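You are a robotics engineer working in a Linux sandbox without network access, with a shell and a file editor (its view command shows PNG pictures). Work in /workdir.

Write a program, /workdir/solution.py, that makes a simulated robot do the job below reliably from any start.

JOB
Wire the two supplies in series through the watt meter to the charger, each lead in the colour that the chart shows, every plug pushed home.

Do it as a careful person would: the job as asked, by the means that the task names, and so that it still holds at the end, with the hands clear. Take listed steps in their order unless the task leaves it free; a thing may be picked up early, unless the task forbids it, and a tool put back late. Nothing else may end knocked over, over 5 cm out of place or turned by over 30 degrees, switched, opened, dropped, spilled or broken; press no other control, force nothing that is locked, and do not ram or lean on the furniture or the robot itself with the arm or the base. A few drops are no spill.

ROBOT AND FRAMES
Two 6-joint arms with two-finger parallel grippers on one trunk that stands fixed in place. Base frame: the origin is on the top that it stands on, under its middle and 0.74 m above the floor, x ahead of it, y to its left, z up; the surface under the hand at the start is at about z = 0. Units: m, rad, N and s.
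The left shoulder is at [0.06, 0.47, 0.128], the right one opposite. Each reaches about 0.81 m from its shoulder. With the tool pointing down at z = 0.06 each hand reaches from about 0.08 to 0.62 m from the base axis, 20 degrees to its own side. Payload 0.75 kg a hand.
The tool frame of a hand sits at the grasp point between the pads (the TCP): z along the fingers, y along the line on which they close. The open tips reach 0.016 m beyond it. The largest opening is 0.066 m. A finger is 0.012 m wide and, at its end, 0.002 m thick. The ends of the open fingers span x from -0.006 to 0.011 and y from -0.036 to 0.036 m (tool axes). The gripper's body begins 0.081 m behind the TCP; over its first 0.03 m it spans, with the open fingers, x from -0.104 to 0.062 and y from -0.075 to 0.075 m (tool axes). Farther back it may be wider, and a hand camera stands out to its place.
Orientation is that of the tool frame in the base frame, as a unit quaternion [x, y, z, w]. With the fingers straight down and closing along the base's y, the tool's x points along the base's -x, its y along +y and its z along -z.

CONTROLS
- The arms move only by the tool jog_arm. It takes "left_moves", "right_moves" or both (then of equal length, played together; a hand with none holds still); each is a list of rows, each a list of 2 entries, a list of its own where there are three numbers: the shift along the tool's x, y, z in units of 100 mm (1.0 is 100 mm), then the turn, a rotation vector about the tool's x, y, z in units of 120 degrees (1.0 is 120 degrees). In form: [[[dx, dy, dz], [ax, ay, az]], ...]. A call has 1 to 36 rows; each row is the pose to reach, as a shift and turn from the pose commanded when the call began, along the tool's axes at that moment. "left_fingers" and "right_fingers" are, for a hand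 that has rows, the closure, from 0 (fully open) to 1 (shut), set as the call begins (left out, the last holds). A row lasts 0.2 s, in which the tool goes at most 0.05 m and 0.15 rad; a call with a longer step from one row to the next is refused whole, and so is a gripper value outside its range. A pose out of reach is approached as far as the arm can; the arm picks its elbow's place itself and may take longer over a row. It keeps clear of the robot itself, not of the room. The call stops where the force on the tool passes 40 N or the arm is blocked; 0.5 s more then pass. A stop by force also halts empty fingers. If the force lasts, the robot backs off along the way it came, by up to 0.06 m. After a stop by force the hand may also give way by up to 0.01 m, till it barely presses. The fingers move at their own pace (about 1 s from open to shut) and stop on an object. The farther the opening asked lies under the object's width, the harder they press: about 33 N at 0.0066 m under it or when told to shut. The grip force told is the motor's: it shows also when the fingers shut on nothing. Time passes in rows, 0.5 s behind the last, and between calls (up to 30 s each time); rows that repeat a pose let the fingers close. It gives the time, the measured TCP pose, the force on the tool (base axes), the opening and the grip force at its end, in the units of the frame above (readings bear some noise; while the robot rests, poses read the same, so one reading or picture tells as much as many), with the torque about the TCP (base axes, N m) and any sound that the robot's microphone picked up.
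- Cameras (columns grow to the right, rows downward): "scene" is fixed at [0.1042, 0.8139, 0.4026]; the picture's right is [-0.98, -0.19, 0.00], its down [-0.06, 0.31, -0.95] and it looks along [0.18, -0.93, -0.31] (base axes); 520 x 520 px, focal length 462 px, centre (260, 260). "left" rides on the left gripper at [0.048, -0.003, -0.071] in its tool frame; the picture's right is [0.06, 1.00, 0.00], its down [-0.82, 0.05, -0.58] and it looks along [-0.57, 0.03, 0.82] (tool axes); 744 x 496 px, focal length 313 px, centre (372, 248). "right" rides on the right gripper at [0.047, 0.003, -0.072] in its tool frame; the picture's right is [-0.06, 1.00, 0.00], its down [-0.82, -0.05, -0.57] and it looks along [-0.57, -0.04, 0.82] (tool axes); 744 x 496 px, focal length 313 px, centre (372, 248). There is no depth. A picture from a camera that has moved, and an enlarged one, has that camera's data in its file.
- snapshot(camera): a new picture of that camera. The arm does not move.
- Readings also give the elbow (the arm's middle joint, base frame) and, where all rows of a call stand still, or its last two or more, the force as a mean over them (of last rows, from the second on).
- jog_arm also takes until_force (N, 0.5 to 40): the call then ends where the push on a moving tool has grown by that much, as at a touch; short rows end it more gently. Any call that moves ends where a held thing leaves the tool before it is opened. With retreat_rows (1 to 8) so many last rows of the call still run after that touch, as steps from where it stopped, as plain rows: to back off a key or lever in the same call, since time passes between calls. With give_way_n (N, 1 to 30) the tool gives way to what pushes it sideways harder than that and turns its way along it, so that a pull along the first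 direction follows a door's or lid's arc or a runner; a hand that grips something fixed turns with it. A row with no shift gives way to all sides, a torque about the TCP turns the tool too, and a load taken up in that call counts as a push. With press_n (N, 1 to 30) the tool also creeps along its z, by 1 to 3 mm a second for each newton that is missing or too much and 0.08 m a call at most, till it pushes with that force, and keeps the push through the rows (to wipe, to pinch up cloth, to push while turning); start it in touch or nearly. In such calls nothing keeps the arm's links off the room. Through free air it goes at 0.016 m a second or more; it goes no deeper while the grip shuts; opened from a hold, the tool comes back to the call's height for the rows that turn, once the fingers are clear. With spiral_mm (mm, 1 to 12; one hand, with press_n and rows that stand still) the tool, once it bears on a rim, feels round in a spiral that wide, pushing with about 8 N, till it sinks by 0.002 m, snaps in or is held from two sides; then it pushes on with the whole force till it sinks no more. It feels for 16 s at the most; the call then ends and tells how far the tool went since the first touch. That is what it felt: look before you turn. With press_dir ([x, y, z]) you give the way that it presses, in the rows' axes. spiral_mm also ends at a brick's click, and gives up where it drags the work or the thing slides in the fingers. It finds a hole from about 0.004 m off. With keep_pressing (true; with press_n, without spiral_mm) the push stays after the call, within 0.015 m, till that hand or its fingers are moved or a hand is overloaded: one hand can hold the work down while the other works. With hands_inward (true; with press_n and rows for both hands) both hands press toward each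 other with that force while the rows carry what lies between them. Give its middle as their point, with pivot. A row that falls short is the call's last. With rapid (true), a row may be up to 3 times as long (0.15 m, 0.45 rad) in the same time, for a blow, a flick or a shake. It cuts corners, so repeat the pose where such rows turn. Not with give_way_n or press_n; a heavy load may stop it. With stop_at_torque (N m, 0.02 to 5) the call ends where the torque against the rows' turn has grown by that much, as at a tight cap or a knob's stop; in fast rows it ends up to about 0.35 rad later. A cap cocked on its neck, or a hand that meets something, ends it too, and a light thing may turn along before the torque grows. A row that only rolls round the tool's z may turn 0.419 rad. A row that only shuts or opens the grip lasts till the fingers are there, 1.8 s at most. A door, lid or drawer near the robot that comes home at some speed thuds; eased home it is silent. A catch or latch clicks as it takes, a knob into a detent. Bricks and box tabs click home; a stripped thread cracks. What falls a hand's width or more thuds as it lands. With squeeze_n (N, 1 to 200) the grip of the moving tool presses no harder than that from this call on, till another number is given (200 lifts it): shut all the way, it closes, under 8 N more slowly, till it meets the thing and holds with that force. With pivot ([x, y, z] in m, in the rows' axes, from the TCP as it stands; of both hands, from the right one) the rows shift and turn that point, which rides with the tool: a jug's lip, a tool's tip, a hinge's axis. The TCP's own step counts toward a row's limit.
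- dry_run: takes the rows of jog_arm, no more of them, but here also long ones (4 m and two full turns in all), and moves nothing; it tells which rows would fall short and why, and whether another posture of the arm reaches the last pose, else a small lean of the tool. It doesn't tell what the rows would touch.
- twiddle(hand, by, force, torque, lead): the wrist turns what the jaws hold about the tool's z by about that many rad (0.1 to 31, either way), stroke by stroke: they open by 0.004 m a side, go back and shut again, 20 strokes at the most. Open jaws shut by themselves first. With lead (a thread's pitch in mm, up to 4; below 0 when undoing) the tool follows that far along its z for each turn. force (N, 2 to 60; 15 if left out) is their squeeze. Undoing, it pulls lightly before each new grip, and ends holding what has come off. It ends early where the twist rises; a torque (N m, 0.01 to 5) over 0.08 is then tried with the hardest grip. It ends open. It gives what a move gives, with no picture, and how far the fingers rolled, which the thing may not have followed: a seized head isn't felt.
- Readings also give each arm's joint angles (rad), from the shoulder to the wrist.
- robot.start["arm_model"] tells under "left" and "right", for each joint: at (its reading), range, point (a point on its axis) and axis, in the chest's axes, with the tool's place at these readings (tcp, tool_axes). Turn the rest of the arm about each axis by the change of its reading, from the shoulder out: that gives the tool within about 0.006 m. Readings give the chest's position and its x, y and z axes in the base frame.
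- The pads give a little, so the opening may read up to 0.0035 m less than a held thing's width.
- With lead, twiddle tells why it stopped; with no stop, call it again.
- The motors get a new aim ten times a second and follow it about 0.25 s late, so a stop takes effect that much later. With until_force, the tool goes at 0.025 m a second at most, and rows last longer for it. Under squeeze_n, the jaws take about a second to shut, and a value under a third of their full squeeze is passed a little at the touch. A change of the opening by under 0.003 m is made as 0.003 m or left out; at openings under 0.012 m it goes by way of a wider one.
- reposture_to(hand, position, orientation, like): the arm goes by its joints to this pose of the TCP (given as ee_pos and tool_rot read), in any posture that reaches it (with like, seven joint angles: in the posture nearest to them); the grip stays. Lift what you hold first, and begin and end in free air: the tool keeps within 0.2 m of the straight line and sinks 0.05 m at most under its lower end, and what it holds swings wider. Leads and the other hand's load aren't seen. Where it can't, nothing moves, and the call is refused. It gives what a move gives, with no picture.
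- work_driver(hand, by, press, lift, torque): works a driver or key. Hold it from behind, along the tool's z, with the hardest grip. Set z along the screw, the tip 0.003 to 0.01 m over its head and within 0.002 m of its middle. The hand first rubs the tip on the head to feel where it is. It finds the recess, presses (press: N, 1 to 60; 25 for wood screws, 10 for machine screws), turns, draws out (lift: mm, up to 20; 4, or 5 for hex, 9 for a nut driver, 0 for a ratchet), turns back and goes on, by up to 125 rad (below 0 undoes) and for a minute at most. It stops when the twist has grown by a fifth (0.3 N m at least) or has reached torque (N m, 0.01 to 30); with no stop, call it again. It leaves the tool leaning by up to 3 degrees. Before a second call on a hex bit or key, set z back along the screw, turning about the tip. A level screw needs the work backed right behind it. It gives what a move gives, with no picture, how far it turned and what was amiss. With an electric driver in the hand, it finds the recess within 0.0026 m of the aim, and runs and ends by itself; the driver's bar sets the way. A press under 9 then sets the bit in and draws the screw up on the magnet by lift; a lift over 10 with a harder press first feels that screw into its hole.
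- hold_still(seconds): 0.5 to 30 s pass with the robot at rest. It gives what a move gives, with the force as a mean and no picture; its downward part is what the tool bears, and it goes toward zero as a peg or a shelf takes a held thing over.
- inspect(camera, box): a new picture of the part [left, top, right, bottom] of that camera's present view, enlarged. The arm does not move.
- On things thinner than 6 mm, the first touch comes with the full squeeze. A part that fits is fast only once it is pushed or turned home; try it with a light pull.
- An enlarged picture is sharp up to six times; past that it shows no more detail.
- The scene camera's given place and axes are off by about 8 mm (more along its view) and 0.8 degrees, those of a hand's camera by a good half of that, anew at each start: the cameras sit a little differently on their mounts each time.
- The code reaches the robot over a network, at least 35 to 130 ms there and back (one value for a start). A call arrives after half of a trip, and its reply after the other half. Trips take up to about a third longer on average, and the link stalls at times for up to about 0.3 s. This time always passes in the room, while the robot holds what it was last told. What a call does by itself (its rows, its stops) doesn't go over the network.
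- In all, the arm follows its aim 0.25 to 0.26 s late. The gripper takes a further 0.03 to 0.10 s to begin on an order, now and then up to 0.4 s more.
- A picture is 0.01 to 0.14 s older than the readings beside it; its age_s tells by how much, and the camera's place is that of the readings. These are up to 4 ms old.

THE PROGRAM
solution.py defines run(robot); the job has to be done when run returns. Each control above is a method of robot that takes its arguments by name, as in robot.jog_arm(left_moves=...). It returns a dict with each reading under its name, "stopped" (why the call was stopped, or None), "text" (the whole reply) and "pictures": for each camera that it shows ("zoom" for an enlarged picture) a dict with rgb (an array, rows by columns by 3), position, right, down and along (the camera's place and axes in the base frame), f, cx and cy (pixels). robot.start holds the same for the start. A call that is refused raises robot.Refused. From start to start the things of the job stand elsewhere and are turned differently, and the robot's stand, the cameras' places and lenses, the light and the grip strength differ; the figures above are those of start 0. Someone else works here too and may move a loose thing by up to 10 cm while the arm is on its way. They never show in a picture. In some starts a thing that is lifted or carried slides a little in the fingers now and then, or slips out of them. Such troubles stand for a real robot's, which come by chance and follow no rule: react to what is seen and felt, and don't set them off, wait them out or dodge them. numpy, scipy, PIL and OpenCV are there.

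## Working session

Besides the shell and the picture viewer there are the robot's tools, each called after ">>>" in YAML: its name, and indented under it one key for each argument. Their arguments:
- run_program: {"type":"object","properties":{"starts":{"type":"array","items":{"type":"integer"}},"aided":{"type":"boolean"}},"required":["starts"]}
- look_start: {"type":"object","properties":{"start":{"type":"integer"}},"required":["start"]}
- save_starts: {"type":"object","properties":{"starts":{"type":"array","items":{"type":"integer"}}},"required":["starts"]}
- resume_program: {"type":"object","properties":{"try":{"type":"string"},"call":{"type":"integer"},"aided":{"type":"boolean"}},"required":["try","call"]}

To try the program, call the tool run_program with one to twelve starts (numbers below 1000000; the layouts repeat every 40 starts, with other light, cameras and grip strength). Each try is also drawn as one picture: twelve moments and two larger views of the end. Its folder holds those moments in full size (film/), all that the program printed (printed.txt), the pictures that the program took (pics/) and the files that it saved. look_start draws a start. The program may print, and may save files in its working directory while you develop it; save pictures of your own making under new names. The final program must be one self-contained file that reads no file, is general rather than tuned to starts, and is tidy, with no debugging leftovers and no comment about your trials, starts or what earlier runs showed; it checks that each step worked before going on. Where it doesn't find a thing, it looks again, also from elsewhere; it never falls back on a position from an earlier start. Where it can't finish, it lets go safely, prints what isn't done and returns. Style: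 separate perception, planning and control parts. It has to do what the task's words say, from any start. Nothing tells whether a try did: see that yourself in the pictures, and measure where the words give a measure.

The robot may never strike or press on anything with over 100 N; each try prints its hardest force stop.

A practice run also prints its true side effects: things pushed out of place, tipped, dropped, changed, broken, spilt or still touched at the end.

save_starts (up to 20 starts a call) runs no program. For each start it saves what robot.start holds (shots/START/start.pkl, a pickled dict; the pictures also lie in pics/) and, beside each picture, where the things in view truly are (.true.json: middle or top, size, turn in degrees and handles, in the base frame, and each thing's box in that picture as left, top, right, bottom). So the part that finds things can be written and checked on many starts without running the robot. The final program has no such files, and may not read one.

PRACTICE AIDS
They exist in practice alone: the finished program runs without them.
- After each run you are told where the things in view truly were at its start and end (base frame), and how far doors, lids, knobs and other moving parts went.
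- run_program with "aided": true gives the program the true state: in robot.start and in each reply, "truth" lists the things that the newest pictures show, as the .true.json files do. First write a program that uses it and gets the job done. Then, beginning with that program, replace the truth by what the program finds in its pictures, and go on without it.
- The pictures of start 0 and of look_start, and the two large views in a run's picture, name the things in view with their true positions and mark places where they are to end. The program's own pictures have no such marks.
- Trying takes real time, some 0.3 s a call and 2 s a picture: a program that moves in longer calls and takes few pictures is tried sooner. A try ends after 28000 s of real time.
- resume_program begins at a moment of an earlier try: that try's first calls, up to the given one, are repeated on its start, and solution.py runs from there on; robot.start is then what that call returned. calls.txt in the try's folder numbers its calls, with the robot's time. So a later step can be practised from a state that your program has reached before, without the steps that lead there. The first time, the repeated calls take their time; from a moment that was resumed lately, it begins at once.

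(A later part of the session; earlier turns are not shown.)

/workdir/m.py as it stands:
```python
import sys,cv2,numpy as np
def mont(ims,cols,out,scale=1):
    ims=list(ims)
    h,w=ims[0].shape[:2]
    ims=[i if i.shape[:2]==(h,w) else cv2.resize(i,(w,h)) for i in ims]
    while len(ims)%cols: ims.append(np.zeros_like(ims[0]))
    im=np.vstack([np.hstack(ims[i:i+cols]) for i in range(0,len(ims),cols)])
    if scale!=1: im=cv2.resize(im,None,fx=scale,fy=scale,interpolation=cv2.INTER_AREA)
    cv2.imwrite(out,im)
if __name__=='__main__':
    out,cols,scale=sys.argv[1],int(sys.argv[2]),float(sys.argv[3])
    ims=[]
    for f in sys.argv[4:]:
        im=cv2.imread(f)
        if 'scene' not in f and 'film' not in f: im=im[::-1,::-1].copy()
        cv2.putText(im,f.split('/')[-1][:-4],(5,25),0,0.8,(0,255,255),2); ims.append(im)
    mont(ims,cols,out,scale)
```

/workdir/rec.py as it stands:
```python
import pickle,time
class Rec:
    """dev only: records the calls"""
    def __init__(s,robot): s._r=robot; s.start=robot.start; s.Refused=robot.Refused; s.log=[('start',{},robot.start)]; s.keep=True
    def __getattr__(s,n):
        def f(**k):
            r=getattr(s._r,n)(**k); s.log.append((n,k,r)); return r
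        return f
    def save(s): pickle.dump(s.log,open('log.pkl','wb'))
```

```bash
cd /workdir; for s in 67 42 49 53; do echo == $s; grep -h -E "ramp|after|STEP|SETB" runs/015_start$s/notes.txt | cut -c1-130 | sed 's/None //g; s/array//g'; done
```

```text
== 67
35 STEP left black [278.0 263.0] 15 meter in - cost 0.88 [18, 15, 0, 0, 28]
47 ramp 0 [4.4 -0.3 1.2] f [-4.3 5.7 -0.1] None
48 ramp 0 [5.8 -0.7 0.4] f [-5.9 6.3 0.0] None
49 ramp 0 [8.2 -0.2 -0.4] f [-5.5 5.9 0.2] None
50 ramp 0 [9.4 -0.5 -0.5] f [-7.0 8.4 -0.2] None
51 ramp 3 [9.8 -0.4 -0.3] f [-5.8 3.9 0.7] None
53 ramp 6 [10.2 -0.5 -0.3] f [-9.6 5.7 0.1] (([459.,  57.]), -91.0) [350.0 123.0 42.0]
54 ramp 9 [11.3 -0.7 -0.6] f [-9.0 3.3 0.3] None
56 ramp 12 [15.2 -0.4 -0.5] f [-11.7 5.7 -3.0] (([459.,  57.]), -91.0) [355.0 123.0 42.0]
57 ramp 15 [16.4 -0.5 -0.8] f [-16.9 8.0 -2.8] None
59 ramp 18 [17.1 -0.9 -0.8] f [-18.3 8.2 0.7] (([459.,  57.]), -91.0) [357.0 123.0 42.0]
60 ramp 21 [17.8 -0.9 -0.8] f [-20.2 5.1 0.2] None
62 ramp 24 [18.2 -1.0 -0.8] f [-23.0 7.7 -0.9] (([459.,  57.]), -91.0) [358.0 122.0 42.0]
63 ramp 27 [29.5 1.0 0.9] f [1.5 2.4 -3.1] snap stopped in row 3 (left hand): the force on the tool passed its limit at 40 N (the 
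65 after [29.5 1.0 0.9] (([461.,  57.]), -92.0) [365.0 123.0 42.0]
73 STEP left black [268.5 303.0] 65 supply 1 - cost 1.84 [12, 15, 0, 0, 28]
89 ramp 0 [3.2 0.3 -0.6] f [-5.4 0.8 0.8] None
90 ramp 0 [5.7 0.2 0.3] f [-5.1 1.7 0.4] None
91 ramp 0 [7.4 0.7 -0.2] f [-7.0 1.4 -1.0] None
92 ramp 0 [9.0 1.3 -1.3] f [-5.3 1.7 -0.7] None
93 ramp 3 [9.1 1.4 -1.3] f [-6.5 1.1 -4.0] None
95 ramp 6 [9.3 1.3 -1.3] f [-7.1 1.4 -4.0] (([461.,  57.]), -92.0) [357.0 323.0 43.0]
96 ramp 9 [10.3 1.1 -1.1] f [-9.5 2.0 -5.1] None
98 ramp 12 [12.0 1.1 -1.2] f [-11.1 1.7 -6.8] (([461.,  57.]), -92.0) [360.0 323.0 43.0]
99 ramp 15 [16.3 1.0 -0.9] f [-12.3 3.7 -7.6] None
101 ramp 18 [18.8 0.8 -1.0] f [-19.5 4.9 -2.7] (([461.,  57.]), -92.0) [367.0 322.0 43.0]
102 ramp 21 [19.3 0.7 -1.0] f [-25.5 5.8 -3.5] None
104 ramp 24 [26.6 1.9 -1.1] f [-16.4 4.2 -10.1] (([464.,  57.]), -92.0) [375.0 323.0 43.0]
105 ramp 27 [39.2 5.6 -0.7] f [-12.7 4.1 -17.9] None
107 after [39.4 6.0 -0.7] (([470.,  58.]), -94.0) [388.0 326.0 43.0]
== 42
35 STEP left black [251.5 224.5] 8 meter in - cost 0.82 [18, 15, 0, 0, 28]
49 ramp 0 [3.4 -0.5 -0.3] f [-4.6 7.3 -0.4] None
50 ramp 0 [7.6 -0.7 0.1] f [-5.5 6.7 -0.2] None
51 ramp 0 [8.0 -0.8 -0.1] f [-6.9 8.1 -0.4] None
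52 ramp 0 [8.0 -0.9 -0.1] f [-7.4 7.5 2.6] None
53 ramp 3 [8.0 -0.9 -0.1] f [-7.5 4.0 1.6] None
55 ramp 6 [8.0 -1.0 -0.1] f [-7.1 2.9 3.8] (([457.,  46.]), -88.0) [340.0 104.0 42.0]
56 ramp 9 [8.1 -0.9 -0.0] f [-13.4 6.7 3.2] None
58 ramp 12 [8.1 -1.0 -0.0] f [-13.0 2.4 2.6] (([457.,  46.]), -88.0) [340.0 104.0 42.0]
59 ramp 15 [8.7 -0.5 -0.2] f [-17.1 7.3 2.6] None
61 ramp 18 [8.9 -0.5 -0.1] f [-19.1 6.2 3.9] (([457.,  46.]), -88.0) [341.0 105.0 42.0]
62 ramp 21 [19.7 0.6 0.9] f [-14.6 4.9 -1.8] None
64 ramp 24 [22.9 0.6 0.8] f [-24.0 9.2 0.4] (([457.,  46.]), -88.0) [355.0 106.0 43.0]
65 ramp 27 [26.2 0.6 0.3] f [2.5 -3.5 -1.6] snap stopped in row 3 (left hand): the force on the tool passed its limit at 40 N (the
67 after [26.2 0.5 0.2] (([457.,  46.]), -88.0) [357.0 106.0 42.0]
75 STEP left black [251.0 272.5] 67 supply 1 - cost 1.58 [12, 15, 0, 0, 28]
89 ramp 0 [4.7 -1.3 0.5] f [-5.7 3.1 -1.2] None
90 ramp 0 [9.1 -0.8 -0.0] f [-5.7 2.7 -0.2] None
91 ramp 0 [11.8 -0.8 -0.9] f [-5.9 2.4 0.3] None
92 ramp 0 [12.9 -1.2 -0.8] f [-9.0 3.3 1.1] None
93 ramp 3 [13.1 -1.2 -0.7] f [-7.7 2.6 -1.0] None
95 ramp 6 [13.7 -1.0 -0.4] f [-10.2 1.8 -0.8] (([457.,  46.]), -88.0) [339.0 305.0 42.0]
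96 ramp 9 [15.1 -0.9 -0.8] f [-10.2 2.8 -3.5] None
98 ramp 12 [17.6 -0.9 -0.7] f [-12.4 1.9 -6.1] (([457.,  46.]), -88.0) [343.0 305.0 42.0]
99 ramp 15 [19.3 -1.1 -0.6] f [-18.4 3.7 -5.5] None
101 ramp 18 [20.1 -1.1 -0.8] f [-19.8 2.4 -4.9] (([457.,  46.]), -88.0) [345.0 305.0 42.0]
102 ramp 21 [20.8 -1.1 -0.6] f [-25.1 5.6 -4.2] None
104 ramp 24 [23.2 -1.3 -0.8] f [-24.9 2.5 -5.1] snap (([457.,  46.]), -88.0) [348.0 305.0 42.0]
106 after [23.3 -1.0 -0.7] (([457.,  46.]), -88.0) [348.0 305.0 42.0]
== 49
35 STEP left yellow [297.0 84.0] 15 supply 2 - cost 0.86 [18, 15, 0, 0, 28]
49 ramp 0 [2.5 -1.4 1.1] f [-4.5 4.5 0.0] None
50 ramp 0 [5.0 -0.7 -0.1] f [-5.8 4.5 0.2] None
51 ramp 0 [5.4 -1.0 -0.7] f [-7.8 4.5 -0.3] None
52 ramp 0 [5.9 -1.1 -1.3] f [-7.9 5.3 -1.0] None
53 ramp 3 [6.0 -1.1 -1.3] f [-5.7 2.6 -0.3] None
55 ramp 6 [8.4 -0.8 -0.8] f [-4.4 0.1 -1.6] (([460.,  34.]), -90.0) [350.0 202.0 43.0]
56 ramp 9 [9.8 -0.8 -1.1] f [-7.3 1.1 -4.4] None
58 ramp 12 [13.5 -1.1 -1.2] f [-9.9 4.0 -4.8] (([460.,  34.]), -90.0) [355.0 202.0 42.0]
59 ramp 15 [16.2 -1.3 -1.0] f [-14.1 3.9 -4.2] None
61 ramp 18 [17.3 -1.1 -0.9] f [-20.7 8.0 -4.5] (([460.,  34.]), -90.0) [358.0 202.0 43.0]
62 ramp 21 [20.3 -1.4 -1.0] f [-19.6 6.4 -4.8] snap None
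64 after [20.4 -1.0 -1.0] (([460.,  34.]), -90.0) [361.0 202.0 42.0]
72 STEP left yellow [332.5 177.5] -20 supply 1 + cost 3.62 [21, 27, 0, 12, 28]
88 ramp 0 [3.0 -0.3 -0.3] f [-5.6 3.9 0.2] None
89 ramp 0 [6.9 -0.5 0.2] f [-4.1 3.8 0.0] None
90 ramp 0 [10.4 -0.5 -0.7] f [-4.8 3.9 -1.0] None
91 ramp 0 [12.9 -0.9 -0.6] f [-7.6 4.8 0.2] None
92 ramp 3 [13.3 -0.8 -0.4] f [-8.2 4.2 -0.8] None
94 ramp 6 [14.3 -0.9 -0.6] f [-7.2 4.7 -2.4] (([460.,  34.]), -90.0) [353.0 257.0 42.0]
95 ramp 9 [18.0 -0.8 -0.5] f [-6.9 1.5 -2.5] None
97 ramp 12 [19.3 -1.0 -0.4] f [-12.3 5.3 -2.6] (([460.,  34.]), -90.0) [357.0 257.0 42.0]
98 ramp 15 [20.7 -1.1 -0.6] f [-16.9 5.1 -0.7] None
100 ramp 18 [23.3 -1.0 -0.6] f [-16.4 4.7 -4.1] (([460.,  34.]), -90.0) [361.0 257.0 42.0]
101 ramp 21 [24.7 -1.3 -0.8] f [-24.3 7.2 4.2] snap None
103 after [24.7 -0.8 -0.6] (([460.,  34.]), -90.0) [363.0 257.0 42.0]
== 53
35 STEP left black [231.5 309.5] 32 supply 1 - cost 0.89 [18, 15, 0, 0, 28]
49 ramp 0 [4.2 0.3 -0.3] f [-4.2 1.7 -0.9] None
50 ramp 0 [6.9 -0.2 -0.0] f [-5.0 2.7 0.6] None
51 ramp 0 [9.6 0.2 -0.8] f [-5.3 1.7 -1.7] None
52 ramp 0 [11.1 0.2 -0.9] f [-7.1 3.3 -1.0] None
53 ramp 3 [12.6 -0.1 -0.7] f [-3.3 0.6 -2.0] None
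55 ramp 6 [13.6 0.2 -0.9] f [-6.1 2.1 -3.4] (([452.,  21.]), -89.0) [341.0 282.0 42.0]
56 ramp 9 [16.2 0.2 -0.8] f [-8.3 3.2 -6.6] None
58 ramp 12 [17.8 -0.0 -0.8] f [-13.2 5.0 -4.8] (([452.,  21.]), -89.0) [345.0 282.0 42.0]
59 ramp 15 [20.1 -0.0 -1.0] f [-14.6 3.1 -3.2] None
61 ramp 18 [22.7 0.1 -0.8] f [-20.3 5.4 -4.3] snap (([452.,  21.]), -89.0) [350.0 282.0 42.0]
63 after [22.8 0.3 -0.8] (([452.,  21.]), -89.0) [350.0 282.0 42.0]
71 STEP left black [330.0 226.0] -3 meter in - cost 0.77 [24, 15, 0, 0, 28]
89 ramp 0 [3.5 -0.4 1.6] f [-5.5 6.7 -0.4] None
90 ramp 0 [6.0 -0.1 1.0] f [-5.7 7.3 -0.4] None
91 ramp 0 [7.1 -1.5 -0.1] f [-6.9 5.9 -0.4] None
92 ramp 0 [7.1 -1.5 -0.1] f [-6.1 5.2 -0.4] None
93 ramp 3 [7.2 -1.5 -0.2] f [-6.4 5.3 -1.1] None
95 ramp 6 [7.3 -1.6 -0.3] f [-8.8 3.8 -0.7] (([452.,  21.]), -89.0) [337.0 83.0 43.0]
96 ramp 9 [7.4 -1.6 -0.4] f [-10.8 2.7 -1.4] None
98 ramp 12 [7.5 -1.8 -0.6] f [-11.2 2.5 0.2] (([452.,  21.]), -89.0) [338.0 83.0 43.0]
99 ramp 15 [15.6 -0.9 0.1] f [-7.2 -1.0 -3.1] None
101 ramp 18 [16.3 -1.1 0.3] f [-17.4 5.6 -0.7] (([452.,  21.]), -89.0) [346.0 84.0 43.0]
102 ramp 21 [16.7 -1.2 0.4] f [-21.6 7.5 -1.8] None
104 ramp 24 [24.3 -0.8 0.1] f [-0.3 2.4 -1.8] snap stopped in row 4 (left hand): the arm was blocked; the commanded pose is now th
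106 after [24.3 -0.8 0.1] (([452.,  21.]), -89.0) [353.0 83.0 43.0]
```

```bash
cd /workdir
for s in 67 42 49 53; do echo == $s; grep -h -E "tip|panel|ramp 15|after" runs/015_start$s/notes.txt | sed -n '8,100p' | grep -B3 -A3 "ramp 15" | cut -c1-110 | sed 's/None //g; s/array//g' | grep -v -e "^--"; done
```

```text
== 67
44 tip [-28.7 2.3 29.7] axis [0.05 -0.54] held [-12.8 0.2 16.4] -15.27
46 panel [0.30 0.20 0.10 0.00 0.10 0.10] [0.90]
46 tip [-4.3 0.7 0.1] axis [0.24 -0.01] held [-12.9 0.3 16.6] -15.17
57 ramp 15 [16.4 -0.5 -0.8] f [-16.9 8.0 -2.8] None
63 ramp 27 [29.5 1.0 0.9] f [1.5 2.4 -3.1] snap stopped in row 3 (left hand): the force on the tool passed its
65 after [29.5 1.0 0.9] (([461.,  57.]), -92.0) [365.0 123.0 42.0]
66 panel [-3.7 -1.9 -0.1 0.0 -0.3 0.5] [0.30 0.30 0.50]
86 tip [-6.2 -1.6 -0.0] axis [-0.04 0.00] held [-5.9 0.3 14.5] -14.62
88 panel [-0.50 -0.20 0.00 -0.00 -0.20 0.10] [0.80]
88 tip [-4.8 -0.8 -0.0] axis [0.09 -0.11] held [-5.9 0.3 14.7] -14.94
99 ramp 15 [16.3 1.0 -0.9] f [-12.3 3.7 -7.6] None
107 after [39.4 6.0 -0.7] (([470.,  58.]), -94.0) [388.0 326.0 43.0]
108 panel None
108 tip [30.0 4.2 16.2] axis [-1.6 29.9] held [-5.8 -0.1 6.2] 14.93
== 42
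46 tip [-5.2 1.1 -0.9] axis [0.11 -0.27] held [-10.6 0.3 16.8] -15.3
48 panel [0.10 0.10 0.10 0.00 0.20 0.00] [0.90]
48 tip [-6.6 -0.8 -0.8] axis [-0.11 -0.28] held [-10.6 0.3 16.9] -15.2
59 ramp 15 [8.7 -0.5 -0.2] f [-17.1 7.3 2.6] None
65 ramp 27 [26.2 0.6 0.3] f [2.5 -3.5 -1.6] snap stopped in row 3 (left hand): the force on the tool passed it
67 after [26.2 0.5 0.2] (([457.,  46.]), -88.0) [357.0 106.0 42.0]
68 panel None
86 tip [-4.0 -0.9 -1.9] axis [-0.36 0.09] held [-8.0 0.3 15.7] -14.91
88 panel [-0.70 0.10 -1.00 0.00 -0.20 -0.10] [0.80]
88 tip [-6.1 1.0 -0.3] axis [0.06 0.18] held [-7.9 0.4 15.7] -14.98
99 ramp 15 [19.3 -1.1 -0.6] f [-18.4 3.7 -5.5] None
106 after [23.3 -1.0 -0.7] (([457.,  46.]), -88.0) [348.0 305.0 42.0]
107 panel [-1.30 0.50 -0.00 -0.40 0.00 -0.00] [0.40 0.40]
107 tip [16.7 0.1 -0.6] axis [-0.1 1.8] held [-8.2 0.4 16.3] -13.24
== 49
46 tip [-4.8 -0.4 -2.1] axis [-0.12 0.09] held [-9.9 0.2 17.5] -17.82
48 panel [-0.0 -0.3 -1.6 -0.0 -0.1 -0.0] [0.80]
48 tip [-3.5 0.8 0.9] axis [-0.08 -0.01] held [-10.0 0.3 17.6] -17.78
59 ramp 15 [16.2 -1.3 -1.0] f [-14.1 3.9 -4.2] None
64 after [20.4 -1.0 -1.0] (([460.,  34.]), -90.0) [361.0 202.0 42.0]
65 panel None
65 tip [16.7 0.2 0.3] axis [-0.0 -1.9] held [-9.7 0.2 17.9] -19.27
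85 tip [-5.0 3.2 -0.0] axis [0.23 -0.33] held [-11.3 0.0 25.6] -27.99
87 panel [-0.10 -0.00 -0.70 -0.00 0.00 -0.00] [0.70]
87 tip [-6.7 0.7 0.1] axis [0.21 -0.21] held [-11.3 0.0 25.6] -27.95
98 ramp 15 [20.7 -1.1 -0.6] f [-16.9 5.1 -0.7] None
103 after [24.7 -0.8 -0.6] (([460.,  34.]), -90.0) [363.0 257.0 42.0]
104 panel [-1.8 -0.3 -0.1 0.5 0.1 -0.1] [0.40 0.30]
104 tip [16.1 0.0 0.0] axis [0.21 -0.85] held [-11.0 0.0 25.4] -28.41
== 53
46 tip [-4.2 -1.7 -1.0] axis [-0.14 -0.06] held [-13.1 0.2 16.1] -14.69
48 panel [0.60 -0.10 -0.70 -0.00 -0.10 0.10] [0.90]
48 tip [-4.3 -0.0 -0.1] axis [0.32 -0.01] held [-13.1 0.2 16.0] -14.83
59 ramp 15 [20.1 -0.0 -1.0] f [-14.6 3.1 -3.2] None
63 after [22.8 0.3 -0.8] (([452.,  21.]), -89.0) [350.0 282.0 42.0]
64 panel [-1.50 0.30 0.60 -0.50 -0.10 0.10] [0.30 0.30]
64 tip [17.3 -0.5 7.1] axis [-0.7 12.2] held [-14.5 -0.2 12.8] -2.54
86 tip [-6.0 0.9 -1.8] axis [-0.08 -0.36] held [-17.1 0.2 17.3] -14.88
88 panel [0.40 0.40 0.40 0.00 0.20 -0.20] [0.90]
88 tip [-5.6 1.0 0.7] axis [-0.05 -0.28] held [-17.1 0.3 17.3] -14.93
99 ramp 15 [15.6 -0.9 0.1] f [-7.2 -1.0 -3.1] None
106 after [24.3 -0.8 0.1] (([452.,  21.]), -89.0) [353.0 83.0 43.0]
107 panel None
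107 tip [18.1 0.3 5.3] axis [0.1 8.0] held [-17.2 0.2 15.2] -7.212
```

```bash
cd /workdir; ls runs/014_start42/map* runs/014_start43/map* runs/015_start49/map* runs/015_start53/map*; python3 - <<'E'
import cv2,glob,numpy as np
from m import mont
f=sorted(glob.glob('runs/014_start42/map*'))[1:]+sorted(glob.glob('runs/014_start43/map*'))[1:]+sorted(glob.glob('runs/015_start49/map*'))[1:]+sorted(glob.glob('runs/015_start53/map*'))[1:]
ims=[cv2.imread(x)[110:450,60:680] if i!=2 else cv2.imread(x)[110:450,680:1300] for i,x in enumerate(f)]
mont(ims,3,'tmp/a.png',0.85)
E
```

```text
runs/014_start42/map035.png
runs/014_start42/map059.png
runs/014_start42/map085.png
runs/014_start42/map111.png
runs/014_start43/map035.png
runs/014_start43/map059.png
runs/014_start43/map085.png
runs/014_start43/map113.png
runs/015_start49/map035.png
runs/015_start49/map072.png
runs/015_start53/map035.png
runs/015_start53/map071.png
```

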